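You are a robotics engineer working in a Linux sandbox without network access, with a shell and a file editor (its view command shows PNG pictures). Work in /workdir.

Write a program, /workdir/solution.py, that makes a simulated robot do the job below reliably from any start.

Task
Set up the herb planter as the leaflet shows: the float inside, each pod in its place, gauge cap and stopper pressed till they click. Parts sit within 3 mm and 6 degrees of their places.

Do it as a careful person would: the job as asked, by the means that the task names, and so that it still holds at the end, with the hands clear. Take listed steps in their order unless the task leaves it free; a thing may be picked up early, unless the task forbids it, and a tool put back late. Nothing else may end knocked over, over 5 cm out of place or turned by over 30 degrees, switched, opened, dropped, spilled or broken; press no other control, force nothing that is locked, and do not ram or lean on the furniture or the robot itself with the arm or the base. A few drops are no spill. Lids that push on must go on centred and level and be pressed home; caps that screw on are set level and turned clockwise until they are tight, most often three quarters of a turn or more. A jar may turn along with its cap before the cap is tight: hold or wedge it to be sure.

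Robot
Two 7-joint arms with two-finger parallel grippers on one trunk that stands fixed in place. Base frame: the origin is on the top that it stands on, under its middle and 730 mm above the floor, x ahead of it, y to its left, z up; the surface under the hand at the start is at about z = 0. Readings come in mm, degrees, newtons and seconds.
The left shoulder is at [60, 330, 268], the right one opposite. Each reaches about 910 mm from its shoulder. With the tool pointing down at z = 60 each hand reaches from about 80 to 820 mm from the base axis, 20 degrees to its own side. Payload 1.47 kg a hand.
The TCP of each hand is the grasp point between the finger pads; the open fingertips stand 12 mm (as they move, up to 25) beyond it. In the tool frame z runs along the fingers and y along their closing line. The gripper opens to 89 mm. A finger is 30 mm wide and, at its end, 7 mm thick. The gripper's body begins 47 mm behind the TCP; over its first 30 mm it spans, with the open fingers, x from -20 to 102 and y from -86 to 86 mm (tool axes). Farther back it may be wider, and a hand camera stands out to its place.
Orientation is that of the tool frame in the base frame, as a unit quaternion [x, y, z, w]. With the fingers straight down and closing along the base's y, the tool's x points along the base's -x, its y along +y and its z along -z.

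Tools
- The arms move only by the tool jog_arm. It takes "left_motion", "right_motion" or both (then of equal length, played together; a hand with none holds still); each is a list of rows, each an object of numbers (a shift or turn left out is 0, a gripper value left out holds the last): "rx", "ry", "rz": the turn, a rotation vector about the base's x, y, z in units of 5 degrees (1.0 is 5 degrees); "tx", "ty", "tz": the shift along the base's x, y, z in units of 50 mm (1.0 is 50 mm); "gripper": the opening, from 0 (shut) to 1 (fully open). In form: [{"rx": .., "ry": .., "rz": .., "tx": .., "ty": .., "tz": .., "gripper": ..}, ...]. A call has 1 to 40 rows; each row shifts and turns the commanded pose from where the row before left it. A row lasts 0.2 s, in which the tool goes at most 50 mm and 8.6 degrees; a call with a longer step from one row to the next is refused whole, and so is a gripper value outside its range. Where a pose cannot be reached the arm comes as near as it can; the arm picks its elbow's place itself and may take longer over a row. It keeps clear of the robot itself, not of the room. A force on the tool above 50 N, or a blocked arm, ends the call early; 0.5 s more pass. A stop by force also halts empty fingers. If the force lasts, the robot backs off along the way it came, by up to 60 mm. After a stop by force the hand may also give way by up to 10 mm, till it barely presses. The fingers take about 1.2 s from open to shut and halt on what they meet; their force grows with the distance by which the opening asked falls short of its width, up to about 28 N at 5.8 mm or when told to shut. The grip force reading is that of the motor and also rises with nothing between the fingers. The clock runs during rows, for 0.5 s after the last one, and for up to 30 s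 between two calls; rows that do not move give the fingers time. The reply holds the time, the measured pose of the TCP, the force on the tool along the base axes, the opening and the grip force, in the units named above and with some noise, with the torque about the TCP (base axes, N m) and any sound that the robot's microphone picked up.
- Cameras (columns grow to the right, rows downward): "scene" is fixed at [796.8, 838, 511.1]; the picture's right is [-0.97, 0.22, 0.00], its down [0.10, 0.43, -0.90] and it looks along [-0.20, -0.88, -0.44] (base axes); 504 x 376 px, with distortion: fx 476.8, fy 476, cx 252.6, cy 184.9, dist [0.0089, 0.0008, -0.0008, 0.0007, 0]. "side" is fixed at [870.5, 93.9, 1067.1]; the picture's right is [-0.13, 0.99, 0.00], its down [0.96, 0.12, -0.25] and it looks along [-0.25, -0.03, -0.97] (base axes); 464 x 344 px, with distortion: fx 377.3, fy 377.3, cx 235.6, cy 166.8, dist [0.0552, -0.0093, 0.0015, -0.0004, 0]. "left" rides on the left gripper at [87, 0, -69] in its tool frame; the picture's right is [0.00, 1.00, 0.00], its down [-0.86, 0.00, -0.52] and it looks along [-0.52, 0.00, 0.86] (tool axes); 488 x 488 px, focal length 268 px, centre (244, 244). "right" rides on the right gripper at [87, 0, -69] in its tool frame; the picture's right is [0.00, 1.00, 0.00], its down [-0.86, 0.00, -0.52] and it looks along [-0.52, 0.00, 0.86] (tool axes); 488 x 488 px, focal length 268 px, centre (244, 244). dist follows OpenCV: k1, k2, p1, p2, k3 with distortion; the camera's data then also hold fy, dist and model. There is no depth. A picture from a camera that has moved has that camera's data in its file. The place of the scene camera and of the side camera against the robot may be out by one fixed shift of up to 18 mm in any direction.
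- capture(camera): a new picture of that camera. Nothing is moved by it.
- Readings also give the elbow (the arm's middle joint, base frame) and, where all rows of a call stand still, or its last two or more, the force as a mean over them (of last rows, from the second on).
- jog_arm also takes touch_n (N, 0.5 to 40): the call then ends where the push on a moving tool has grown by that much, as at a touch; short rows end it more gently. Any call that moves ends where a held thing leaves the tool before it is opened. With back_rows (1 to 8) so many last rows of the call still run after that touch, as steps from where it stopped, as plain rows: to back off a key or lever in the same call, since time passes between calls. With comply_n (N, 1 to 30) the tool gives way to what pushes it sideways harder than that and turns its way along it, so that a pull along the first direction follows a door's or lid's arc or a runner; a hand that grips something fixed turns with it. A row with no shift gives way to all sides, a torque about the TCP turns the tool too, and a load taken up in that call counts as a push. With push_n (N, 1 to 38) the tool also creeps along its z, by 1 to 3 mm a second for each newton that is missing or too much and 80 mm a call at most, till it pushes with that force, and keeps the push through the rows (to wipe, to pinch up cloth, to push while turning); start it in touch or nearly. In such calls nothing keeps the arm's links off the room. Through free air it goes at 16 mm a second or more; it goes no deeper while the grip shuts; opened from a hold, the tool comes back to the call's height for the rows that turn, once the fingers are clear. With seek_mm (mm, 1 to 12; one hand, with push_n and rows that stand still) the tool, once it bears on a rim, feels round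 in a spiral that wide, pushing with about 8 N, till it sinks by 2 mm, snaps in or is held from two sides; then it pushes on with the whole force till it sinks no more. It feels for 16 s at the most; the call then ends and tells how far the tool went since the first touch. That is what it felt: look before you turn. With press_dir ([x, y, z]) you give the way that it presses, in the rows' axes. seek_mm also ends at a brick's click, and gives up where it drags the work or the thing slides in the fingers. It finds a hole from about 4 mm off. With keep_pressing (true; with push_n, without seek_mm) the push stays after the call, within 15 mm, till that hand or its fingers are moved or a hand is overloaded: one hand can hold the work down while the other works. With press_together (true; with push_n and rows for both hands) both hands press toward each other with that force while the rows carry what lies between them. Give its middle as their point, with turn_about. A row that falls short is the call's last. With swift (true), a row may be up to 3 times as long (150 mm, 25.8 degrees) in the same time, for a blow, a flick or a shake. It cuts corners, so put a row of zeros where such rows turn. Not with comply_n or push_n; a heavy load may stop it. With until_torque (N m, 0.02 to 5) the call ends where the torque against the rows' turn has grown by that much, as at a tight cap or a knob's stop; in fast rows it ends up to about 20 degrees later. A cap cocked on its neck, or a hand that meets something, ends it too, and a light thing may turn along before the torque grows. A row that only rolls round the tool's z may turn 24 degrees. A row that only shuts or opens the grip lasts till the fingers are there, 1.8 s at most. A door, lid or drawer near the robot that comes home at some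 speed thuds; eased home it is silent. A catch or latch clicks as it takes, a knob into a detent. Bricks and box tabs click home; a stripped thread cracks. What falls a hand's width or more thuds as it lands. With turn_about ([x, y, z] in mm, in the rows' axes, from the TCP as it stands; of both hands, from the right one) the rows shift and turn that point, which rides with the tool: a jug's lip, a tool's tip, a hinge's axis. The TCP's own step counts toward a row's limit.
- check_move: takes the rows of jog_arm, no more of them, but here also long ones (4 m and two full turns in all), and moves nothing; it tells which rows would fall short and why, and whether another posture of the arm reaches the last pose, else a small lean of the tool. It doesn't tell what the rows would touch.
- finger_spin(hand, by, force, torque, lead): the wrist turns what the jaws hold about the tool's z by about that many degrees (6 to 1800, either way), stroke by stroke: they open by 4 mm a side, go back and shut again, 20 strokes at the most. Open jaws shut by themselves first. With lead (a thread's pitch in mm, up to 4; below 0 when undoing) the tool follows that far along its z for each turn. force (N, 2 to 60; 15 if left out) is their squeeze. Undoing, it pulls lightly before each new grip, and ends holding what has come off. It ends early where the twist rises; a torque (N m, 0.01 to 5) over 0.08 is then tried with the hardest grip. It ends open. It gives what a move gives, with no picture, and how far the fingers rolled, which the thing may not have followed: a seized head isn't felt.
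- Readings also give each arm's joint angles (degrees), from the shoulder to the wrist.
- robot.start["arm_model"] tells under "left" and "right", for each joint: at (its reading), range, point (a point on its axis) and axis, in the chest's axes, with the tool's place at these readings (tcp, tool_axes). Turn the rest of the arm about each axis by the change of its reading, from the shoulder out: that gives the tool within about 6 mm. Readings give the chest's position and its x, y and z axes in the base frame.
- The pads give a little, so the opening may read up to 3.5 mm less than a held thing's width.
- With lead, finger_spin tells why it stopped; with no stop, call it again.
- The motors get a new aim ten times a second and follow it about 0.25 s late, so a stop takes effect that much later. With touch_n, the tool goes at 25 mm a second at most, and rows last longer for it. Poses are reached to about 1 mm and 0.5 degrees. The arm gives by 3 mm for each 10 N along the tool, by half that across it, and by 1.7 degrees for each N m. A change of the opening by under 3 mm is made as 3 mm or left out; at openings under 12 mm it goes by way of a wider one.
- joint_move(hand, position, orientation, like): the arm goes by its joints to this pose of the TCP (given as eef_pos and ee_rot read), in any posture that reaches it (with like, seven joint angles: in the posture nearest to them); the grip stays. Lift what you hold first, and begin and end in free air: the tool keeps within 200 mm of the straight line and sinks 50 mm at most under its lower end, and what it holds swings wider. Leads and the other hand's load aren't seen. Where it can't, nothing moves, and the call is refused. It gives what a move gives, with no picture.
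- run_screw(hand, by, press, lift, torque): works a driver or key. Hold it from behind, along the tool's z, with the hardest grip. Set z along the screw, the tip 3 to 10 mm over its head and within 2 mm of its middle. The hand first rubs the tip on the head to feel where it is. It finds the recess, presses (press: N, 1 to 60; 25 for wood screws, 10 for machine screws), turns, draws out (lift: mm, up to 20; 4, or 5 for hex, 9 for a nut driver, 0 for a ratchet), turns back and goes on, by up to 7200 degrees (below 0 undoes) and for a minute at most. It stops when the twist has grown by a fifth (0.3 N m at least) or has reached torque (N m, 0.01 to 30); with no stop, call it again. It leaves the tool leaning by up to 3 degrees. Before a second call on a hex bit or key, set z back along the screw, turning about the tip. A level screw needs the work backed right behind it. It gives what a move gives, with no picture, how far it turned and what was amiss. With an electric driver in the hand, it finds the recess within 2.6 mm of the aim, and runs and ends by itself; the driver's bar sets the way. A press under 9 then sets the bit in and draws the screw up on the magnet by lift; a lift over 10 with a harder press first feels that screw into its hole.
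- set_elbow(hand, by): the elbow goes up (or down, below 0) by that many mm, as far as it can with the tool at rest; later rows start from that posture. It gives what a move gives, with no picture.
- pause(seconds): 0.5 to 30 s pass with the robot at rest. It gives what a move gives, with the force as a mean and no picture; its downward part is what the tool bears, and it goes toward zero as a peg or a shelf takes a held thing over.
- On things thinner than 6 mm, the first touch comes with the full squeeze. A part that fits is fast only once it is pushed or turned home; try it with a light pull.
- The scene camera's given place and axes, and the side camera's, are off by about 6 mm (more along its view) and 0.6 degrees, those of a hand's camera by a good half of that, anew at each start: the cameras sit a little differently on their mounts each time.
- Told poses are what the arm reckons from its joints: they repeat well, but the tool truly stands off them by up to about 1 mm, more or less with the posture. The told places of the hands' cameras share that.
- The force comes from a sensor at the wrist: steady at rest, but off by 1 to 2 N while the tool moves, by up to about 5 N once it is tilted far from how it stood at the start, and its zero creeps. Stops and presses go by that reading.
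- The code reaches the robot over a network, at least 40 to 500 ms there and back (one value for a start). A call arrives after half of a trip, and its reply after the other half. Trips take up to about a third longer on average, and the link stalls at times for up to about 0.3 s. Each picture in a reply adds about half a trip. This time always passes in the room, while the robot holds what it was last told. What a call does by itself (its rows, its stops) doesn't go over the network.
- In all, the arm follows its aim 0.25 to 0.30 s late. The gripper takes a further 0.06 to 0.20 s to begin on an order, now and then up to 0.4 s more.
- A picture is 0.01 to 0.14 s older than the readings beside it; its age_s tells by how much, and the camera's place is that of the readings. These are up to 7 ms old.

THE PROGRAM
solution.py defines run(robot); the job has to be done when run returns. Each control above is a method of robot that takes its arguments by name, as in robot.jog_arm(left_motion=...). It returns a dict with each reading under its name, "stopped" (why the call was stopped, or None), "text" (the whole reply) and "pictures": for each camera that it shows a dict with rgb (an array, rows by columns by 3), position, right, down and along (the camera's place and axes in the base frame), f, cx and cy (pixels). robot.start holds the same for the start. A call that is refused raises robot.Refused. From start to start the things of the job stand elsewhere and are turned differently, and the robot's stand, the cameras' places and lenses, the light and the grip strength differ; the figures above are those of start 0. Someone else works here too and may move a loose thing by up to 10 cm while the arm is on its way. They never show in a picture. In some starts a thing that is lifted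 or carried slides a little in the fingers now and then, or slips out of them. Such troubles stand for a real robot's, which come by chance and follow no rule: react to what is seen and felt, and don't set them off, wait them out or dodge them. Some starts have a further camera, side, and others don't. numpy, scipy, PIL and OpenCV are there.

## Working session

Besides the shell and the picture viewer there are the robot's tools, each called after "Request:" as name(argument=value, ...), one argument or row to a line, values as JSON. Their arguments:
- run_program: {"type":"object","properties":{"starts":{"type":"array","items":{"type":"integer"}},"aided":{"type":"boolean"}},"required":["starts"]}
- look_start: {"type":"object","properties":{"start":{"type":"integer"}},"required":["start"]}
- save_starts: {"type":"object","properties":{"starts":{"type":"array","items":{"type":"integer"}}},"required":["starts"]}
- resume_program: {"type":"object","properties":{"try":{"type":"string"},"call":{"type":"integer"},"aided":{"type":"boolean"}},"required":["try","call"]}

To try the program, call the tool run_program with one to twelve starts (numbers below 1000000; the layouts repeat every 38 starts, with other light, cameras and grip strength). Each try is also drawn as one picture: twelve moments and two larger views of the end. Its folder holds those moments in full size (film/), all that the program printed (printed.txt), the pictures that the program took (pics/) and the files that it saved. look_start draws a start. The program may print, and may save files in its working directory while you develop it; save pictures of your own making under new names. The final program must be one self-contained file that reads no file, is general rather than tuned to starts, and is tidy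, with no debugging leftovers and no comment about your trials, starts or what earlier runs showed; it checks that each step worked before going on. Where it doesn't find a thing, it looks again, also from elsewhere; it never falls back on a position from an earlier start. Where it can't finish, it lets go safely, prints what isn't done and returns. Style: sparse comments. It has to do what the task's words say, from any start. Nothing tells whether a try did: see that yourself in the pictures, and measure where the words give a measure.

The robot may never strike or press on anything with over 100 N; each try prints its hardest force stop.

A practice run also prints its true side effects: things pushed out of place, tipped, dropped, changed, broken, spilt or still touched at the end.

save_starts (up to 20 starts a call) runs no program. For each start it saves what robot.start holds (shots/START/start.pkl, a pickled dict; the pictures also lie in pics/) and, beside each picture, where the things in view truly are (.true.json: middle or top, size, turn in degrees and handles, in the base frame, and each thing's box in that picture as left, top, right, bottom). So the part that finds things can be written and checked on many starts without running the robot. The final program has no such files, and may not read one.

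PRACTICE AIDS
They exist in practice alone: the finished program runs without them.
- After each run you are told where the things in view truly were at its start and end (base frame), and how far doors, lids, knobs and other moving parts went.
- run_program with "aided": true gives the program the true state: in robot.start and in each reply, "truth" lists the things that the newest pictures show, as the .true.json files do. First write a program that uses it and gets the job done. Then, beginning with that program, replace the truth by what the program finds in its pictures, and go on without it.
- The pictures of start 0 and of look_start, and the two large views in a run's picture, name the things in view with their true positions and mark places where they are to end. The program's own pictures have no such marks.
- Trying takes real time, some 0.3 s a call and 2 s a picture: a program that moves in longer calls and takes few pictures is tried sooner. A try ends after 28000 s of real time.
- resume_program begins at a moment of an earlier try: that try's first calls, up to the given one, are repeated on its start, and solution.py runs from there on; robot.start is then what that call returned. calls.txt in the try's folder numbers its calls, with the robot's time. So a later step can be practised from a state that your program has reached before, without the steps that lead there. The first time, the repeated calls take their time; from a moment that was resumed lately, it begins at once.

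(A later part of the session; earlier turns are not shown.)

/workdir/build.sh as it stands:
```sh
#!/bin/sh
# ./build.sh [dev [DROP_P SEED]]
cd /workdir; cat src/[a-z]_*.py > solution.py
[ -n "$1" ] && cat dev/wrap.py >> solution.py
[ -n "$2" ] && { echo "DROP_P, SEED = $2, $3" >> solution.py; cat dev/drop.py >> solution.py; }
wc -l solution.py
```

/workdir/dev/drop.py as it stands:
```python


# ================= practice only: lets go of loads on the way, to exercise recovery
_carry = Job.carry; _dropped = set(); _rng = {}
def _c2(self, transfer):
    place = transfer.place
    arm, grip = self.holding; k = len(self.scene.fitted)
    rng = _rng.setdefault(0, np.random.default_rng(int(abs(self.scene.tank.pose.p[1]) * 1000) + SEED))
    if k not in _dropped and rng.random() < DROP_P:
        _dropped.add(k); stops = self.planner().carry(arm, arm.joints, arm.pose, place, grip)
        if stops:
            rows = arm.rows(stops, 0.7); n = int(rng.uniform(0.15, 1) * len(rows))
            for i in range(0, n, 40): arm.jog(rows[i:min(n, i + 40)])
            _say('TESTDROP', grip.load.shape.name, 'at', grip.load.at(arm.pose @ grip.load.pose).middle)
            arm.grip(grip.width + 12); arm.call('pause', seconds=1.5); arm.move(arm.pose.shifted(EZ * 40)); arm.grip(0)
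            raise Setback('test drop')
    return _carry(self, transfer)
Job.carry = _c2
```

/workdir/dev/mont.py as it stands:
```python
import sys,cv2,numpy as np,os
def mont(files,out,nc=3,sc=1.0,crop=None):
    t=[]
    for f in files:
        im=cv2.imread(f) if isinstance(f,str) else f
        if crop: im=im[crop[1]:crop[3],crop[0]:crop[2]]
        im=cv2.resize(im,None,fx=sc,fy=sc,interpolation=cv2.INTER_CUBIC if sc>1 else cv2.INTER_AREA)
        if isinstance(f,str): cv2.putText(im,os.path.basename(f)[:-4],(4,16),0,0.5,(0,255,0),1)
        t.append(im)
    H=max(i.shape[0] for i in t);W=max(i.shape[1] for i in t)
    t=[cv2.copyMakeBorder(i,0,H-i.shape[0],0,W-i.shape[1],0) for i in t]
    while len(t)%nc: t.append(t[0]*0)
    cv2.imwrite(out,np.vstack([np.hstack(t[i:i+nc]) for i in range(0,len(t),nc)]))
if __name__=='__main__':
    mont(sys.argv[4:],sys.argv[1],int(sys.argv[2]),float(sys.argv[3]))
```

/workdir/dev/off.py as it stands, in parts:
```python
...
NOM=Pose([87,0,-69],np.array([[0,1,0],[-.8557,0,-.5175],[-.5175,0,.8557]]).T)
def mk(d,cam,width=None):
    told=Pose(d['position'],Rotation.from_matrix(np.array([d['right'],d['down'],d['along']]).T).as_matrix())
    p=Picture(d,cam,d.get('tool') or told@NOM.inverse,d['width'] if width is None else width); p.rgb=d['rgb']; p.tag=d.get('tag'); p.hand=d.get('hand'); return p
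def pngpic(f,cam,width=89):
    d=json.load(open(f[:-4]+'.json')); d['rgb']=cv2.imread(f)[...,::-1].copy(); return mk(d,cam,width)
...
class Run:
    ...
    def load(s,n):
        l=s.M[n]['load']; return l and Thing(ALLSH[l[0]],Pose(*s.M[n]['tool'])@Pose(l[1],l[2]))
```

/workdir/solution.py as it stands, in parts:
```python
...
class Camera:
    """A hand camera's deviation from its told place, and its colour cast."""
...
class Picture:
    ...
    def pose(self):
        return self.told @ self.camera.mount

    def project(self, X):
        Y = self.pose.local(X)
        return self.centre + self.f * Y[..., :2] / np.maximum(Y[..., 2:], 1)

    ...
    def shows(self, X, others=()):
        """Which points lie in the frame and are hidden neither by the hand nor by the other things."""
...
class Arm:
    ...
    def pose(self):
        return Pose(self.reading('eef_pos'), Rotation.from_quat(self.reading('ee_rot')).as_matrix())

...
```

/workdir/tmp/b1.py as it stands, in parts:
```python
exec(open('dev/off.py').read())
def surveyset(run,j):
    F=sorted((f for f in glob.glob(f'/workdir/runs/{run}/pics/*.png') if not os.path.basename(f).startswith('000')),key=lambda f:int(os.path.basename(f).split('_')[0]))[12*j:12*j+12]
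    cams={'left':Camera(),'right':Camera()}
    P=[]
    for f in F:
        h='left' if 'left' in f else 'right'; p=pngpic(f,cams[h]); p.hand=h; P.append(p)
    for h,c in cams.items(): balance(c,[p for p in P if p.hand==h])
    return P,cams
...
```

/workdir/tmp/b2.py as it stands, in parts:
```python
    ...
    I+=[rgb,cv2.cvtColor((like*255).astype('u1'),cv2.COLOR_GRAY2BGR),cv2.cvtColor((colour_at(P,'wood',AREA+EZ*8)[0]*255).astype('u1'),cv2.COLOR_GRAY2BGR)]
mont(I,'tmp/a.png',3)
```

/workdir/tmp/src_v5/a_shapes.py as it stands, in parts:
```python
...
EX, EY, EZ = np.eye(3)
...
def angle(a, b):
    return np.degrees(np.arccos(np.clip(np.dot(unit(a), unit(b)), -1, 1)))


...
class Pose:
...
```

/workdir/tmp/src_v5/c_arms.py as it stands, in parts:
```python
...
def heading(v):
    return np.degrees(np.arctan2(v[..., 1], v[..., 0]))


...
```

```bash
cd /workdir && ./build.sh && awk 'length>120' solution.py; cat > tmp/b5.py <<'E'
exec(open('dev/off.py').read())
run=sys.argv[1]; c=np.array(eval(sys.argv[2]),float); lo,hi=map(int,sys.argv[3:5]); I=[]
F=sorted((f for f in glob.glob(f'/workdir/runs/{run}/pics/*.png') if not os.path.basename(f).startswith('000')),key=lambda f:int(os.path.basename(f).split('_')[0]))
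for f in F:
    n=int(os.path.basename(f).split('_')[0])
    if not lo<=n<=hi: continue
    p=pngpic(f,Camera(),40)
    if np.linalg.norm(p.pose.p-c)<330 and p.shows(c[None])[0]:
        im=p.rgb[...,::-1].copy(); cv2.drawMarker(im,tuple(p.project(c).astype(int)),(0,255,0),0,24,2); im=cv2.resize(im,(240,240)); cv2.putText(im,str(n),(4,16),0,.6,(0,0,255),2); I.append(im)
print(len(I)); mont(I[:15],'tmp/a.png',5)
E
python tmp/b5.py 024_start315 "(611,66,21)" 170 330
```

```text
1730 solution.py
9
```

View /workdir/tmp/a.png

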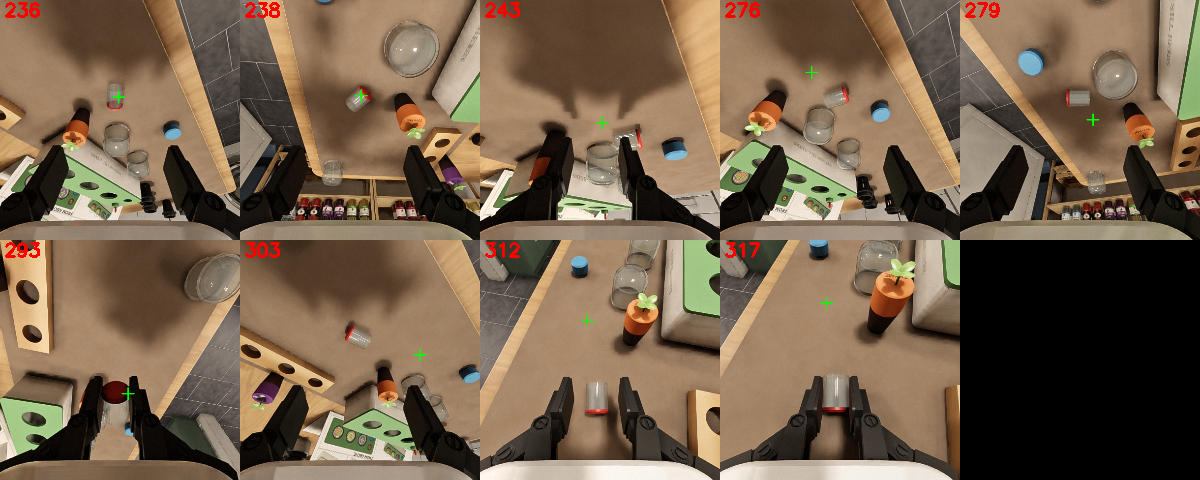

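Request:
run_program(
  starts=[318,319,321,322,323,324],
)

```text
start 318: the program ran to its end; ended at 913 s after 546 calls; force stops 0; side effects: none; picture: runs/025_start318/film.png
truly, at the start (base frame, mm): level float middle [662.0, 27.0, 48.0], turned -22.0 degrees; green planter deck middle [663.0, -217.0, 18.0], turned -89.0 degrees; black net pot middle [495.0, -338.0, 36.0], turned -53.0 degrees; purple basil pod middle [608.0, 419.0, 47.0], turned -59.0 degrees; clear dome middle [601.0, 228.0, 34.0], turned -141.0 degrees; black net pot middle [495.0, -217.0, 36.0], turned 90.0 degrees; yellow mint pod middle [303.0, 313.0, 39.0], turned -178.0 degrees; clear dome middle [558.0, 326.0, 34.0], turned -11.0 degrees; black net pot middle [530.0, -121.0, 36.0], turned -171.0 degrees; orange thyme pod middle [623.0, 354.0, 47.0], turned -108.0 degrees; clear dome middle [698.0, 462.0, 34.0], turned -161.0 degrees; gauge cap middle [654.0, 119.0, 21.0], turned 77.0 degrees; blue filler stopper middle [717.0, 126.0, 19.0], turned -31.0 degrees; white planter tank middle [495.0, 75.0, 38.0], turned 90.0 degrees; brown potting mat middle [585.0, 75.0, 12.0], turned 90.0 degrees; herb planter leaflet middle [238.0, 44.0, 133.0], turned 106.0 degrees
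truly, at the end (base frame, mm): level float middle [474.0, -33.0, 53.0], turned -93.0 degrees; green planter deck middle [496.0, 75.0, 70.0], turned 90.0 degrees; black net pot middle [496.0, 163.0, 58.0], turned -43.0 degrees; purple basil pod middle [496.0, 23.0, 73.0], turned -111.0 degrees; clear dome middle [497.0, 93.0, 101.0], turned -166.0 degrees; black net pot middle [496.0, 24.0, 58.0], turned 98.0 degrees; yellow mint pod middle [496.0, 93.0, 73.0], turned 172.0 degrees; clear dome middle [497.0, 24.0, 101.0], turned -81.0 degrees; black net pot middle [496.0, 93.0, 58.0], turned -162.0 degrees; orange thyme pod middle [496.0, 163.0, 73.0], turned -118.0 degrees; clear dome middle [497.0, 163.0, 101.0], turned -170.0 degrees; gauge cap middle [474.0, -33.0, 89.0], turned 60.0 degrees; blue filler stopper middle [516.0, -33.0, 77.0], turned -41.0 degrees
The planter is set up.

start 319: the program ran to its end; ended at 1052 s after 576 calls; force stops 0; side effects: none; picture: runs/025_start319/film.png
truly, at the start (base frame, mm): level float middle [686.0, 25.0, 48.0], turned 126.0 degrees; green planter deck middle [595.0, -240.0, 18.0], turned 90.0 degrees; black net pot middle [433.0, -331.0, 36.0], turned -61.0 degrees; purple basil pod middle [561.0, 336.0, 47.0], turned -99.0 degrees; clear dome middle [573.0, 134.0, 34.0], turned -90.0 degrees; black net pot middle [473.0, -251.0, 36.0], turned 90.0 degrees; yellow mint pod middle [303.0, 299.0, 39.0], turned -64.0 degrees; clear dome middle [580.0, 14.0, 34.0], turned 146.0 degrees; black net pot middle [445.0, -179.0, 36.0], turned 90.0 degrees; orange thyme pod middle [481.0, 216.0, 47.0], turned -91.0 degrees; clear dome middle [481.0, 407.0, 34.0], turned 116.0 degrees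; gauge cap middle [688.0, 102.0, 21.0], turned 178.0 degrees; blue filler stopper middle [683.0, 335.0, 19.0], turned 40.0 degrees; herb planter leaflet middle [224.0, -62.0, 133.0], turned 97.0 degrees; white planter tank middle [445.0, 25.0, 38.0], turned 90.0 degrees; brown potting mat middle [535.0, 25.0, 12.0], turned 90.0 degrees
truly, at the end (base frame, mm): level float middle [423.0, -82.0, 53.0], turned 55.0 degrees; green planter deck middle [445.0, 25.0, 70.0], turned 90.0 degrees; black net pot middle [446.0, 43.0, 58.0], turned -50.0 degrees; purple basil pod middle [445.0, -26.0, 73.0], turned -122.0 degrees; clear dome middle [447.0, -27.0, 101.0], turned -106.0 degrees; black net pot middle [446.0, -27.0, 58.0], turned 104.0 degrees; yellow mint pod middle [446.0, 43.0, 73.0], turned -74.0 degrees; clear dome middle [446.0, 43.0, 101.0], turned 136.0 degrees; black net pot middle [446.0, 113.0, 58.0], turned 101.0 degrees; orange thyme pod middle [447.0, 114.0, 73.0], turned -80.0 degrees; clear dome middle [446.0, 114.0, 101.0], turned 46.0 degrees; gauge cap middle [423.0, -83.0, 89.0], turned 75.0 degrees; blue filler stopper middle [465.0, -83.0, 77.0], turned 32.0 degrees
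The planter is set up.

start 321: the program ran to its end; ended at 1062 s after 545 calls; force stops 0; side effects: none; picture: runs/025_start321/film.png
truly, at the start (base frame, mm): level float middle [689.0, 105.0, 48.0], turned 32.0 degrees; green planter deck middle [595.0, -340.0, 18.0], turned 90.0 degrees; black net pot middle [432.0, -463.0, 36.0], turned 125.0 degrees; purple basil pod middle [495.0, 231.0, 47.0], turned 159.0 degrees; clear dome middle [598.0, 8.0, 34.0], turned -98.0 degrees; black net pot middle [445.0, -367.0, 36.0], turned 90.0 degrees; yellow mint pod middle [451.0, 325.0, 47.0], turned 7.0 degrees; clear dome middle [490.0, 149.0, 34.0], turned -166.0 degrees; black net pot middle [422.0, -257.0, 36.0], turned -175.0 degrees; orange thyme pod middle [411.0, 115.0, 47.0], turned -56.0 degrees; clear dome middle [607.0, 331.0, 34.0], turned -22.0 degrees; gauge cap middle [678.0, -243.0, 21.0], turned -159.0 degrees; blue filler stopper middle [640.0, -172.0, 19.0], turned -148.0 degrees; herb planter leaflet middle [237.0, -144.0, 133.0], turned 91.0 degrees; white planter tank middle [445.0, -75.0, 38.0], turned 90.0 degrees; brown potting mat middle [535.0, -75.0, 12.0], turned 90.0 degrees
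truly, at the end (base frame, mm): level float middle [424.0, -184.0, 53.0], turned -58.0 degrees; green planter deck middle [446.0, -75.0, 70.0], turned 90.0 degrees; black net pot middle [446.0, -127.0, 58.0], turned -164.0 degrees; purple basil pod middle [446.0, -127.0, 73.0], turned 148.0 degrees; clear dome middle [445.0, -57.0, 101.0], turned -88.0 degrees; black net pot middle [446.0, 14.0, 58.0], turned 100.0 degrees; yellow mint pod middle [445.0, -57.0, 73.0], turned -3.0 degrees; clear dome middle [446.0, -127.0, 101.0], turned 125.0 degrees; black net pot middle [445.0, -57.0, 58.0], turned 175.0 degrees; orange thyme pod middle [446.0, 14.0, 73.0], turned -48.0 degrees; clear dome middle [446.0, 14.0, 101.0], turned -32.0 degrees; gauge cap middle [424.0, -183.0, 89.0], turned -79.0 degrees; blue filler stopper middle [466.0, -183.0, 77.0], turned -159.0 degrees; herb planter leaflet middle [237.0, -144.0, 133.0], turned 91.0 degrees
The planter is set up.

start 322: the program ran to its end; ended at 1176 s after 583 calls; force stops 0; side effects: none; picture: runs/025_start322/film.png
truly, at the start (base frame, mm): level float middle [681.0, 97.0, 48.0], turned -65.0 degrees; green planter deck middle [645.0, -290.0, 18.0], turned 90.0 degrees; black net pot middle [528.0, -395.0, 36.0], turned -122.0 degrees; purple basil pod middle [441.0, 192.0, 47.0], turned 134.0 degrees; clear dome middle [552.0, 199.0, 34.0], turned 72.0 degrees; black net pot middle [488.0, -288.0, 36.0], turned -107.0 degrees; yellow mint pod middle [429.0, 269.0, 47.0], turned -66.0 degrees; clear dome middle [625.0, 265.0, 34.0], turned 90.0 degrees; black net pot middle [617.0, 67.0, 36.0], turned -78.0 degrees; orange thyme pod middle [581.0, -50.0, 47.0],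 turned -174.0 degrees; clear dome middle [585.0, 407.0, 31.0], turned 153.0 degrees; gauge cap middle [655.0, 4.0, 21.0], turned 171.0 degrees; blue filler stopper middle [690.0, 218.0, 19.0], turned -143.0 degrees; herb planter leaflet middle [234.0, -95.0, 133.0], turned 92.0 degrees; white planter tank middle [495.0, -25.0, 38.0], turned 90.0 degrees; brown potting mat middle [585.0, -25.0, 12.0], turned 90.0 degrees
truly, at the end (base frame, mm): level float middle [473.0, -133.0, 53.0], turned -96.0 degrees; green planter deck middle [495.0, -25.0, 70.0], turned 90.0 degrees; black net pot middle [496.0, -77.0, 58.0], turned -52.0 degrees; purple basil pod middle [495.0, -77.0, 73.0], turned 124.0 degrees; clear dome middle [496.0, -76.0, 101.0], turned 23.0 degrees; black net pot middle [497.0, 63.0, 58.0], turned -96.0 degrees; yellow mint pod middle [496.0, -7.0, 73.0], turned -77.0 degrees; clear dome middle [497.0, -7.0, 101.0], turned 80.0 degrees; black net pot middle [497.0, -7.0, 58.0], turned -88.0 degrees; orange thyme pod middle [496.0, 63.0, 73.0], turned 178.0 degrees; clear dome middle [497.0, 63.0, 101.0], turned 121.0 degrees; gauge cap middle [473.0, -133.0, 89.0], turned 17.0 degrees; blue filler stopper middle [515.0, -133.0, 77.0], turned -153.0 degrees; platter middle [390.0, -345.0, -127.0], turned 90.0 degrees; herb planter leaflet middle [234.0, -95.0, 133.0], turned 92.0 degrees
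The planter is set up.

start 323: the program ran to its end; ended at 1090 s after 660 calls; force stops 0; side effects: none; picture: runs/025_start323/film.png
truly, at the start (base frame, mm): level float middle [708.0, 72.0, 48.0], turned 9.0 degrees; green planter deck middle [666.0, -382.0, 18.0], turned -99.0 degrees; black net pot middle [495.0, -455.0, 36.0], turned 90.0 degrees; purple basil pod middle [480.0, 220.0, 47.0], turned 90.0 degrees; clear dome middle [621.0, 83.0, 34.0], turned 77.0 degrees; black net pot middle [506.0, -321.0, 36.0], turned -14.0 degrees; yellow mint pod middle [435.0, 290.0, 47.0], turned 108.0 degrees; clear dome middle [625.0, 215.0, 34.0], turned 90.0 degrees; black net pot middle [602.0, -61.0, 36.0], turned -166.0 degrees; orange thyme pod middle [542.0, 207.0, 47.0], turned 106.0 degrees; clear dome middle [673.0, 342.0, 34.0], turned 62.0 degrees; gauge cap middle [686.0, -144.0, 21.0], turned -10.0 degrees; blue filler stopper middle [736.0, -25.0, 19.0], turned 94.0 degrees; white planter tank middle [495.0, -75.0, 38.0], turned 90.0 degrees; herb planter leaflet middle [229.0, -168.0, 133.0], turned 92.0 degrees; brown potting mat middle [585.0, -75.0, 12.0], turned 90.0 degrees
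truly, at the end (base frame, mm): level float middle [474.0, -183.0, 53.0], turned -62.0 degrees; green planter deck middle [495.0, -74.0, 70.0], turned 90.0 degrees; black net pot middle [496.0, -126.0, 58.0], turned 161.0 degrees; purple basil pod middle [497.0, -126.0, 73.0], turned 40.0 degrees; clear dome middle [495.0, -126.0, 101.0], turned 47.0 degrees; black net pot middle [495.0, 15.0, 58.0], turned 24.0 degrees; yellow mint pod middle [496.0, -57.0, 73.0], turned 98.0 degrees; clear dome middle [496.0, -56.0, 101.0], turned 80.0 degrees; black net pot middle [495.0, -56.0, 58.0], turned -101.0 degrees; orange thyme pod middle [495.0, 16.0, 73.0], turned 95.0 degrees; clear dome middle [495.0, 16.0, 101.0], turned 51.0 degrees; gauge cap middle [473.0, -182.0, 89.0], turned 83.0 degrees; blue filler stopper middle [515.0, -182.0, 77.0], turned 64.0 degrees; herb planter leaflet middle [229.0, -168.0, 133.0], turned 92.0 degrees
Trying again: the net pot has moved
The planter is set up.

start 324: the program ran to its end; ended at 975 s after 573 calls; force stops 0; side effects: none; picture: runs/025_start324/film.png
truly, at the start (base frame, mm): level float middle [728.0, 86.0, 48.0], turned 139.0 degrees; green planter deck middle [645.0, -290.0, 18.0], turned 90.0 degrees; black net pot middle [544.0, -385.0, 36.0], turned -177.0 degrees; purple basil pod middle [731.0, 155.0, 47.0], turned -87.0 degrees; clear dome middle [636.0, 202.0, 34.0], turned -90.0 degrees; black net pot middle [528.0, -294.0, 36.0], turned 63.0 degrees; yellow mint pod middle [376.0, 135.0, 39.0], turned -99.0 degrees; clear dome middle [607.0, 31.0, 34.0], turned -160.0 degrees; black net pot middle [551.0, -205.0, 36.0], turned -169.0 degrees; orange thyme pod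 middle [564.0, 186.0, 47.0], turned 178.0 degrees; clear dome middle [688.0, 336.0, 34.0], turned -125.0 degrees; gauge cap middle [710.0, 251.0, 21.0], turned -175.0 degrees; blue filler stopper middle [739.0, 14.0, 19.0], turned 47.0 degrees; herb planter leaflet middle [226.0, -53.0, 133.0], turned 95.0 degrees; white planter tank middle [495.0, -25.0, 38.0], turned 90.0 degrees; brown potting mat middle [585.0, -25.0, 12.0], turned 90.0 degrees
truly, at the end (base frame, mm): level float middle [472.0, -133.0, 53.0], turned 69.0 degrees; green planter deck middle [495.0, -25.0, 70.0], turned 90.0 degrees; black net pot middle [495.0, -77.0, 58.0], turned -105.0 degrees; purple basil pod middle [494.0, -78.0, 73.0], turned -135.0 degrees; clear dome middle [495.0, -77.0, 101.0], turned -105.0 degrees; black net pot middle [494.0, 63.0, 58.0], turned 76.0 degrees; yellow mint pod middle [497.0, -7.0, 73.0], turned -90.0 degrees; clear dome middle [496.0, -6.0, 101.0], turned -179.0 degrees; black net pot middle [496.0, -6.0, 58.0], turned -179.0 degrees; orange thyme pod middle [494.0, 63.0, 73.0], turned 173.0 degrees; clear dome middle [495.0, 63.0, 101.0], turned -135.0 degrees; gauge cap middle [473.0, -133.0, 89.0], turned 37.0 degrees; blue filler stopper middle [515.0, -133.0, 77.0], turned 17.0 degrees; platter middle [390.0, -345.0, -127.0], turned 90.0 degrees
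The planter is set up.
```

View /workdir/runs/025_start323/film.png

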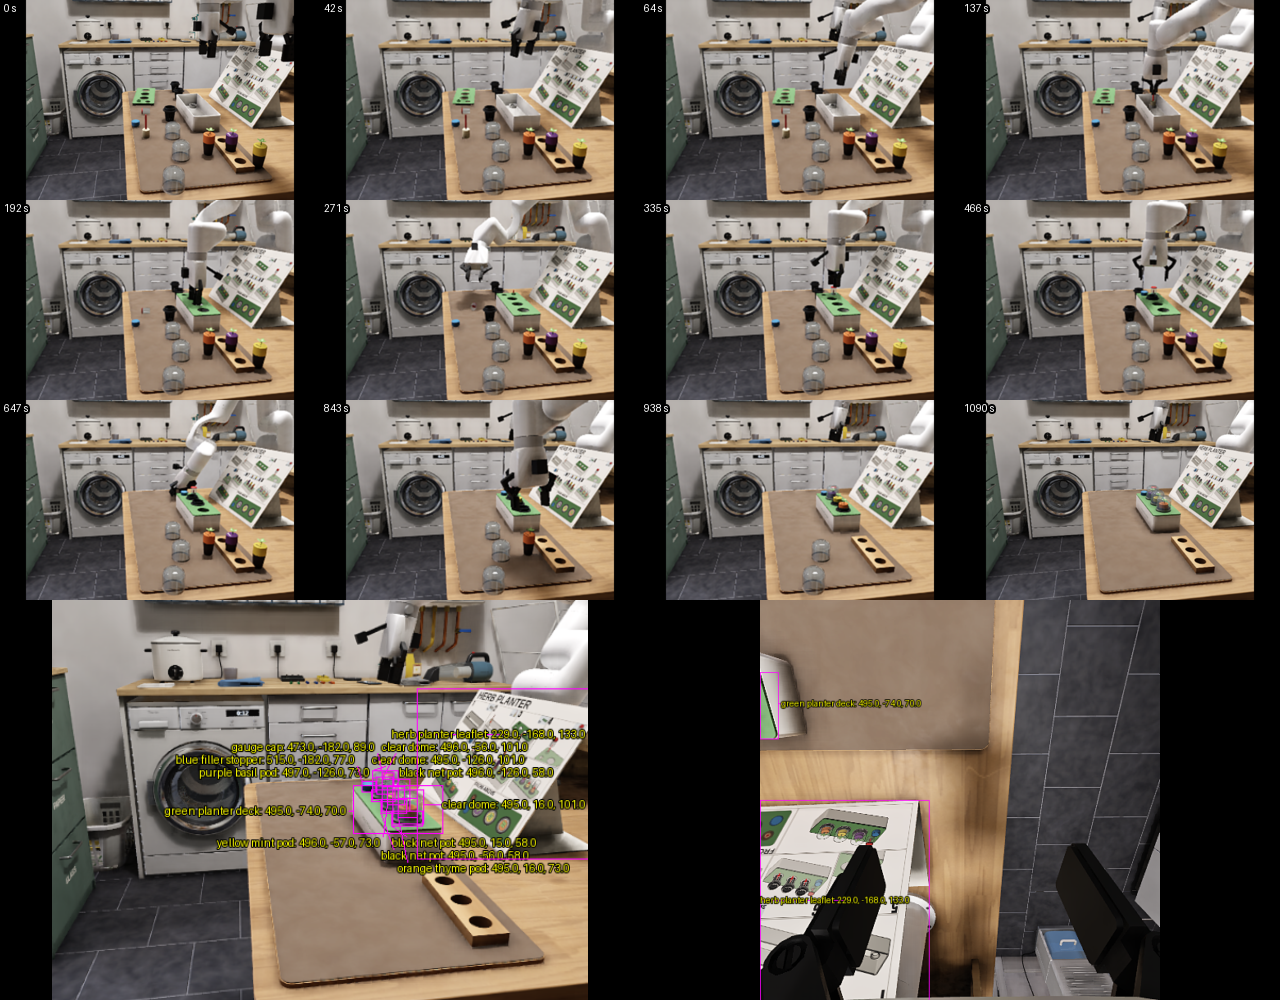

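```bash
cd /workdir && rm -rf tmp/src_v6 && cp -r src tmp/src_v6 && md5sum solution.py runs/025_start323/solution.py && grep -c . runs/025_start323/calls.txt && sed -n 100,104p runs/025_start323/calls.txt | cut -c1-200
```

```text
acc3059bcf38f01c2b1e0f6aab7243d7  solution.py
acc3059bcf38f01c2b1e0f6aab7243d7  runs/025_start323/solution.py
660
100 184.2 s jog_arm
101 184.2 s capture
102 186.1 s jog_arm
103 190.7 s jog_arm
104 191.9 s jog_arm
```

Request:
run_program(
  starts=[317,325,326,327,328,341],
)

```text
start 317: the program ran to its end; ended at 1043 s after 601 calls; force stops 0; side effects: none; picture: runs/026_start317/film.png
truly, at the start (base frame, mm): level float middle [682.0, -47.0, 48.0], turned -53.0 degrees; green planter deck middle [645.0, -290.0, 18.0], turned 90.0 degrees; black net pot middle [547.0, -403.0, 36.0], turned -88.0 degrees; purple basil pod middle [689.0, 222.0, 47.0], turned -37.0 degrees; clear dome middle [560.0, 216.0, 34.0], turned 175.0 degrees; black net pot middle [468.0, -347.0, 36.0], turned -91.0 degrees; yellow mint pod middle [433.0, 199.0, 47.0], turned -175.0 degrees; clear dome middle [625.0, 265.0, 34.0], turned 90.0 degrees; black net pot middle [594.0, -77.0, 36.0], turned -76.0 degrees; orange thyme pod middle [630.0, 138.0, 47.0], turned 19.0 degrees; clear dome middle [589.0, 390.0, 34.0], turned 62.0 degrees; gauge cap middle [736.0, -50.0, 21.0], turned 37.0 degrees; blue filler stopper middle [739.0, -171.0, 19.0], turned -16.0 degrees; herb planter leaflet middle [276.0, -125.0, 133.0], turned 84.0 degrees; white planter tank middle [495.0, -25.0, 38.0], turned 90.0 degrees; brown potting mat middle [585.0, -25.0, 12.0], turned 90.0 degrees
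truly, at the end (base frame, mm): level float middle [472.0, -133.0, 53.0], turned -42.0 degrees; green planter deck middle [494.0, -24.0, 70.0], turned 90.0 degrees; black net pot middle [494.0, -76.0, 58.0], turned -17.0 degrees; purple basil pod middle [494.0, -77.0, 73.0], turned -48.0 degrees; clear dome middle [495.0, -6.0, 101.0], turned 145.0 degrees; black net pot middle [495.0, -6.0, 58.0], turned -81.0 degrees; yellow mint pod middle [494.0, -7.0, 73.0], turned 174.0 degrees; clear dome middle [495.0, -77.0, 101.0], turned 20.0 degrees; black net pot middle [495.0, 64.0, 58.0], turned -46.0 degrees; orange thyme pod middle [495.0, 63.0, 73.0], turned 9.0 degrees; clear dome middle [495.0, 63.0, 101.0], turned 52.0 degrees; gauge cap middle [471.0, -132.0, 89.0], turned -64.0 degrees; blue filler stopper middle [513.0, -133.0, 77.0], turned -26.0 degrees; herb planter leaflet middle [276.0, -125.0, 133.0], turned 84.0 degrees; platter middle [390.0, -345.0, -127.0], turned 90.0 degrees
The planter is set up.

start 325: the program ran to its end; ended at 1123 s after 570 calls; force stops 0; side effects: none; picture: runs/026_start325/film.png
truly, at the start (base frame, mm): level float middle [656.0, -89.0, 48.0], turned 92.0 degrees; green planter deck middle [629.0, -328.0, 18.0], turned -76.0 degrees; black net pot middle [495.0, -405.0, 36.0], turned 90.0 degrees; purple basil pod middle [695.0, 146.0, 47.0], turned 47.0 degrees; clear dome middle [604.0, 59.0, 34.0], turned 24.0 degrees; black net pot middle [495.0, -317.0, 36.0], turned 90.0 degrees; yellow mint pod middle [342.0, 199.0, 39.0], turned 83.0 degrees; clear dome middle [648.0, 258.0, 34.0], turned -66.0 degrees; black net pot middle [496.0, -240.0, 36.0], turned -141.0 degrees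; orange thyme pod middle [542.0, 174.0, 47.0], turned -30.0 degrees; clear dome middle [733.0, 342.0, 34.0], turned 78.0 degrees; gauge cap middle [714.0, -117.0, 21.0], turned -50.0 degrees; blue filler stopper middle [542.0, 288.0, 19.0], turned -22.0 degrees; herb planter leaflet middle [268.0, -100.0, 133.0], turned 88.0 degrees; white planter tank middle [495.0, -25.0, 38.0], turned 90.0 degrees; brown potting mat middle [585.0, -25.0, 12.0], turned 90.0 degrees
truly, at the end (base frame, mm): level float middle [474.0, -133.0, 53.0], turned 62.0 degrees; green planter deck middle [496.0, -25.0, 70.0], turned 90.0 degrees; black net pot middle [496.0, -7.0, 58.0], turned 100.0 degrees; purple basil pod middle [496.0, -77.0, 73.0], turned 37.0 degrees; clear dome middle [497.0, -77.0, 101.0], turned -26.0 degrees; black net pot middle [496.0, -77.0, 58.0], turned 100.0 degrees; yellow mint pod middle [495.0, -7.0, 73.0], turned 94.0 degrees; clear dome middle [496.0, 63.0, 101.0], turned -75.0 degrees; black net pot middle [496.0, 63.0, 58.0], turned -131.0 degrees; orange thyme pod middle [495.0, 63.0, 73.0], turned -39.0 degrees; clear dome middle [497.0, -7.0, 101.0], turned 46.0 degrees; gauge cap middle [474.0, -133.0, 89.0], turned 82.0 degrees; blue filler stopper middle [516.0, -133.0, 77.0], turned -19.0 degrees; herb planter leaflet middle [268.0, -100.0, 133.0], turned 88.0 degrees
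The planter is set up.

start 326: the program ran to its end; ended at 1237 s after 658 calls; force stops 0; side effects: none; picture: runs/026_start326/film.png
truly, at the start (base frame, mm): level float middle [721.0, 166.0, 48.0], turned 55.0 degrees; green planter deck middle [645.0, -240.0, 18.0], turned 90.0 degrees; black net pot middle [545.0, -367.0, 36.0], turned 1.0 degrees; purple basil pod middle [537.0, 333.0, 47.0], turned -6.0 degrees; clear dome middle [619.0, 127.0, 34.0], turned 146.0 degrees; black net pot middle [516.0, -278.0, 36.0], turned -16.0 degrees; yellow mint pod middle [372.0, 295.0, 16.0], turned 90.0 degrees; clear dome middle [633.0, 13.0, 34.0], turned 7.0 degrees; black net pot middle [468.0, -162.0, 36.0], turned -113.0 degrees; orange thyme pod middle [637.0, 302.0, 47.0], turned -19.0 degrees; clear dome middle [662.0, 432.0, 34.0], turned -72.0 degrees; gauge cap middle [692.0, 98.0, 21.0], turned 148.0 degrees; blue filler stopper middle [701.0, 353.0, 19.0], turned -156.0 degrees; white planter tank middle [495.0, 25.0, 38.0], turned 90.0 degrees; herb planter leaflet middle [282.0, 8.0, 133.0], turned 91.0 degrees; brown potting mat middle [585.0, 25.0, 12.0], turned 90.0 degrees
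truly, at the end (base frame, mm): level float middle [473.0, -83.0, 53.0], turned -16.0 degrees; green planter deck middle [495.0, 25.0, 70.0], turned 90.0 degrees; black net pot middle [496.0, -27.0, 58.0], turned 72.0 degrees; purple basil pod middle [495.0, -28.0, 73.0], turned -35.0 degrees; clear dome middle [496.0, 43.0, 101.0], turned 136.0 degrees; black net pot middle [496.0, 113.0, 58.0], turned -6.0 degrees; yellow mint pod middle [495.0, 42.0, 73.0], turned 52.0 degrees; clear dome middle [496.0, -27.0, 101.0], turned -3.0 degrees; black net pot middle [496.0, 43.0, 58.0], turned -123.0 degrees; orange thyme pod middle [496.0, 112.0, 73.0], turned -29.0 degrees; clear dome middle [496.0, 113.0, 101.0], turned -82.0 degrees; gauge cap middle [473.0, -83.0, 89.0], turned 62.0 degrees; blue filler stopper middle [515.0, -83.0, 77.0], turned -166.0 degrees
Trying again: joint_move was refused: it found no way there; nothing moved
The planter is set up.

start 327: the program ran to its end; ended at 1527 s after 710 calls; force stops 0; side effects: none; picture: runs/026_start327/film.png
truly, at the start (base frame, mm): level float middle [685.0, -27.0, 48.0], turned 162.0 degrees; green planter deck middle [645.0, -190.0, 18.0], turned 90.0 degrees; black net pot middle [495.0, -305.0, 36.0], turned 90.0 degrees; purple basil pod middle [452.0, 258.0, 47.0], turned 55.0 degrees; clear dome middle [551.0, 354.0, 34.0], turned -62.0 degrees; black net pot middle [545.0, -222.0, 36.0], turned -12.0 degrees; yellow mint pod middle [303.0, 325.0, 39.0], turned 116.0 degrees; clear dome middle [613.0, 214.0, 34.0], turned -112.0 degrees; black net pot middle [595.0, 49.0, 36.0], turned 176.0 degrees; orange thyme pod middle [480.0, 310.0, 47.0], turned 90.0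 degrees; clear dome middle [698.0, 440.0, 34.0], turned 158.0 degrees; gauge cap middle [708.0, 218.0, 21.0], turned 13.0 degrees; blue filler stopper middle [667.0, 132.0, 19.0], turned -33.0 degrees; white planter tank middle [495.0, 75.0, 38.0], turned 90.0 degrees; herb planter leaflet middle [227.0, -16.0, 133.0], turned 97.0 degrees; brown potting mat middle [585.0, 75.0, 12.0], turned 90.0 degrees
truly, at the end (base frame, mm): level float middle [473.0, -32.0, 53.0], turned 113.0 degrees; green planter deck middle [495.0, 75.0, 70.0], turned 90.0 degrees; black net pot middle [495.0, 23.0, 58.0], turned 101.0 degrees; purple basil pod middle [494.0, 24.0, 73.0], turned 66.0 degrees; clear dome middle [494.0, 163.0, 101.0], turned -130.0 degrees; black net pot middle [495.0, 92.0, 58.0], turned -3.0 degrees; yellow mint pod middle [494.0, 93.0, 73.0], turned 105.0 degrees; clear dome middle [495.0, 23.0, 101.0], turned -141.0 degrees; black net pot middle [494.0, 162.0, 58.0], turned 145.0 degrees; orange thyme pod middle [495.0, 163.0, 73.0], turned 80.0 degrees; clear dome middle [495.0, 92.0, 101.0], turned 147.0 degrees; gauge cap middle [473.0, -33.0, 89.0], turned 102.0 degrees; blue filler stopper middle [515.0, -33.0, 77.0], turned -43.0 degrees
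Trying again: the deck has moved
Trying again: the right arm stopped: stopped in row 5 (right hand): the held thing left the tool; the commanded pose is now the measured one
Trying again: the left arm stopped: stopped in row 6 (left hand): the held thing left the tool; the commanded pose is now the measured one
The planter is set up.

start 328: the program ran to its end; ended at 1038 s after 609 calls; force stops 0; side effects: none; picture: runs/026_start328/film.png
truly, at the start (base frame, mm): level float middle [664.0, 48.0, 48.0], turned 166.0 degrees; green planter deck middle [645.0, -290.0, 18.0], turned 90.0 degrees; black net pot middle [472.0, -409.0, 36.0], turned -100.0 degrees; purple basil pod middle [480.0, 270.0, 47.0], turned 90.0 degrees; clear dome middle [649.0, 212.0, 34.0], turned 12.0 degrees; black net pot middle [504.0, -322.0, 36.0], turned -160.0 degrees; yellow mint pod middle [353.0, 254.0, 39.0], turned -154.0 degrees; clear dome middle [548.0, 190.0, 34.0], turned 20.0 degrees; black net pot middle [495.0, -229.0, 36.0], turned 90.0 degrees; orange thyme pod middle [593.0, 92.0, 47.0], turned 146.0 degrees; clear dome middle [562.0, 392.0, 34.0], turned -61.0 degrees; gauge cap middle [725.0, 234.0, 21.0], turned 24.0 degrees; blue filler stopper middle [735.0, -9.0, 19.0], turned -159.0 degrees; herb planter leaflet middle [248.0, -114.0, 133.0], turned 87.0 degrees; white planter tank middle [495.0, -25.0, 38.0], turned 90.0 degrees; brown potting mat middle [585.0, -25.0, 12.0], turned 90.0 degrees
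truly, at the end (base frame, mm): level float middle [473.0, -132.0, 53.0], turned 144.0 degrees; green planter deck middle [495.0, -25.0, 70.0], turned 90.0 degrees; black net pot middle [496.0, -77.0, 58.0], turned -30.0 degrees; purple basil pod middle [496.0, -77.0, 73.0], turned 79.0 degrees; clear dome middle [496.0, -7.0, 101.0], turned 2.0 degrees; black net pot middle [496.0, 63.0, 58.0], turned -150.0 degrees; yellow mint pod middle [496.0, -6.0, 73.0], turned -164.0 degrees; clear dome middle [496.0, -77.0, 101.0], turned -30.0 degrees; black net pot middle [496.0, -6.0, 58.0], turned 100.0 degrees; orange thyme pod middle [496.0, 62.0, 73.0], turned 136.0 degrees; clear dome middle [496.0, 63.0, 101.0], turned -70.0 degrees; gauge cap middle [473.0, -132.0, 89.0], turned 39.0 degrees; blue filler stopper middle [515.0, -133.0, 77.0], turned 169.0 degrees; herb planter leaflet middle [248.0, -114.0, 133.0], turned 87.0 degrees; platter middle [390.0, -345.0, -127.0], turned 90.0 degrees
Trying again: the stopper has moved
The planter is set up.

start 341: the program ran to its end; ended at 1181 s after 624 calls; force stops 0; side effects: none; picture: runs/026_start341/film.png
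truly, at the start (base frame, mm): level float middle [727.0, -25.0, 48.0], turned 176.0 degrees; green planter deck middle [665.0, -313.0, 18.0], turned 85.0 degrees; black net pot middle [550.0, -393.0, 36.0], turned -1.0 degrees; purple basil pod middle [662.0, -19.0, 47.0], turned 46.0 degrees; clear dome middle [595.0, 192.0, 34.0], turned -10.0 degrees; black net pot middle [495.0, -317.0, 36.0], turned 90.0 degrees; yellow mint pod middle [360.0, 246.0, 16.0], turned -121.0 degrees; clear dome middle [625.0, 265.0, 34.0], turned 90.0 degrees; black net pot middle [468.0, -242.0, 36.0], turned 25.0 degrees; orange thyme pod middle [532.0, 224.0, 47.0], turned -107.0 degrees; clear dome middle [690.0, 391.0, 34.0], turned -120.0 degrees; gauge cap middle [707.0, 290.0, 21.0], turned 103.0 degrees; blue filler stopper middle [690.0, 217.0, 19.0], turned 9.0 degrees; herb planter leaflet middle [225.0, -114.0, 133.0], turned 88.0 degrees; white planter tank middle [495.0, -25.0, 38.0], turned 90.0 degrees; brown potting mat middle [585.0, -25.0, 12.0], turned 90.0 degrees
truly, at the end (base frame, mm): level float middle [473.0, -133.0, 53.0], turned 126.0 degrees; green planter deck middle [496.0, -25.0, 70.0], turned 90.0 degrees; black net pot middle [496.0, 64.0, 58.0], turned 10.0 degrees; purple basil pod middle [495.0, -76.0, 73.0], turned 56.0 degrees; clear dome middle [496.0, -76.0, 101.0], turned -20.0 degrees; black net pot middle [496.0, -6.0, 58.0], turned 100.0 degrees; yellow mint pod middle [496.0, -6.0, 73.0], turned 121.0 degrees; clear dome middle [496.0, -6.0, 101.0], turned 80.0 degrees; black net pot middle [496.0, -77.0, 58.0], turned 36.0 degrees; orange thyme pod middle [496.0, 63.0, 73.0], turned -116.0 degrees; clear dome middle [496.0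, 63.0, 101.0], turned -130.0 degrees; gauge cap middle [474.0, -132.0, 89.0], turned 75.0 degrees; blue filler stopper middle [516.0, -133.0, 77.0], turned -1.0 degrees; herb planter leaflet middle [225.0, -114.0, 133.0], turned 88.0 degrees
The planter is set up.
```

```bash
cd /workdir && grep -n -i "refus" runs/026_start326/calls.txt | head; cat > tmp/b6.py <<'E'
exec(open('dev/off.py').read())
def listing(run):
    F=sorted((f for f in glob.glob(f'/workdir/runs/{run}/pics/*.png') if not os.path.basename(f).startswith('000')),key=lambda f:int(os.path.basename(f).split('_')[0]))
    out=[]
    for f in F:
        d=json.load(open(f[:-4]+'.json')); told=Pose(d['position'],Rotation.from_matrix(np.array([d['right'],d['down'],d['along']]).T).as_matrix())
        out.append((f,int(os.path.basename(f).split('_')[0]),told@NOM.inverse))
    return out
def surveys(L):
    return [k for k,(f,n,t) in enumerate(L) if 'left' in f and abs(t.p[2]-270)<2 and abs(angle(t.axis,-EZ)-15)<1 and t.p[1]>380 and t.p[0]<450 and k>12]
I=[]
for run in ('026_start326','025_start323','026_start327','026_start328'):
    L=listing(run); S=surveys(L); k=S[0]
    print(run,[L[k][1] for k in S])
    for f,n,t in L[k-4:k]:
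        print('   ',os.path.basename(f),t.p.round(),'lean %.0f yaw %.0f'%(angle(t.axis,-EZ),heading(t.R[:,1])+90))
        im=cv2.resize(cv2.imread(f),(250,250)); cv2.putText(im,'%s %d'%(run[-3:],n),(4,16),0,.6,(0,0,255),2); I.append(im)
mont(I,'tmp/a.png',4)
E
python tmp/b6.py
```

```text
026_start326 [183]
    157_left.png [684.  99.  34.] lean 0 yaw 28
    161_left.png [708. 230. 151.] lean 0 yaw 21
    172_left.png [716. 238. 142.] lean 10 yaw 72
    174_left.png [716. 224. 141.] lean 10 yaw -69
025_start323 [341]
    325_right.png [ 494. -132.  155.] lean 10 yaw 85
    327_right.png [ 506. -327.  155.] lean 10 yaw -79
    329_right.png [ 509. -315.  155.] lean 10 yaw 61
    334_right.png [ 505. -320.   93.] lean 0 yaw 45
026_start327 [119, 173, 684]
    104_right.png [474. -43. 145.] lean 10 yaw 96
    107_right.png [ 649. -198.  141.] lean 10 yaw -66
    109_right.png [ 648. -182.  141.] lean 10 yaw 73
    115_right.png [ 644. -206.   59.] lean 0 yaw 0
026_start328 [263]
    238_right.png [ 473. -131.  159.] lean 0 yaw 30
    249_right.png [729. -25. 154.] lean 10 yaw 245
    251_right.png [723. -37. 155.] lean 10 yaw 65
    256_right.png [729. -11.  64.] lean 16 yaw 30
```

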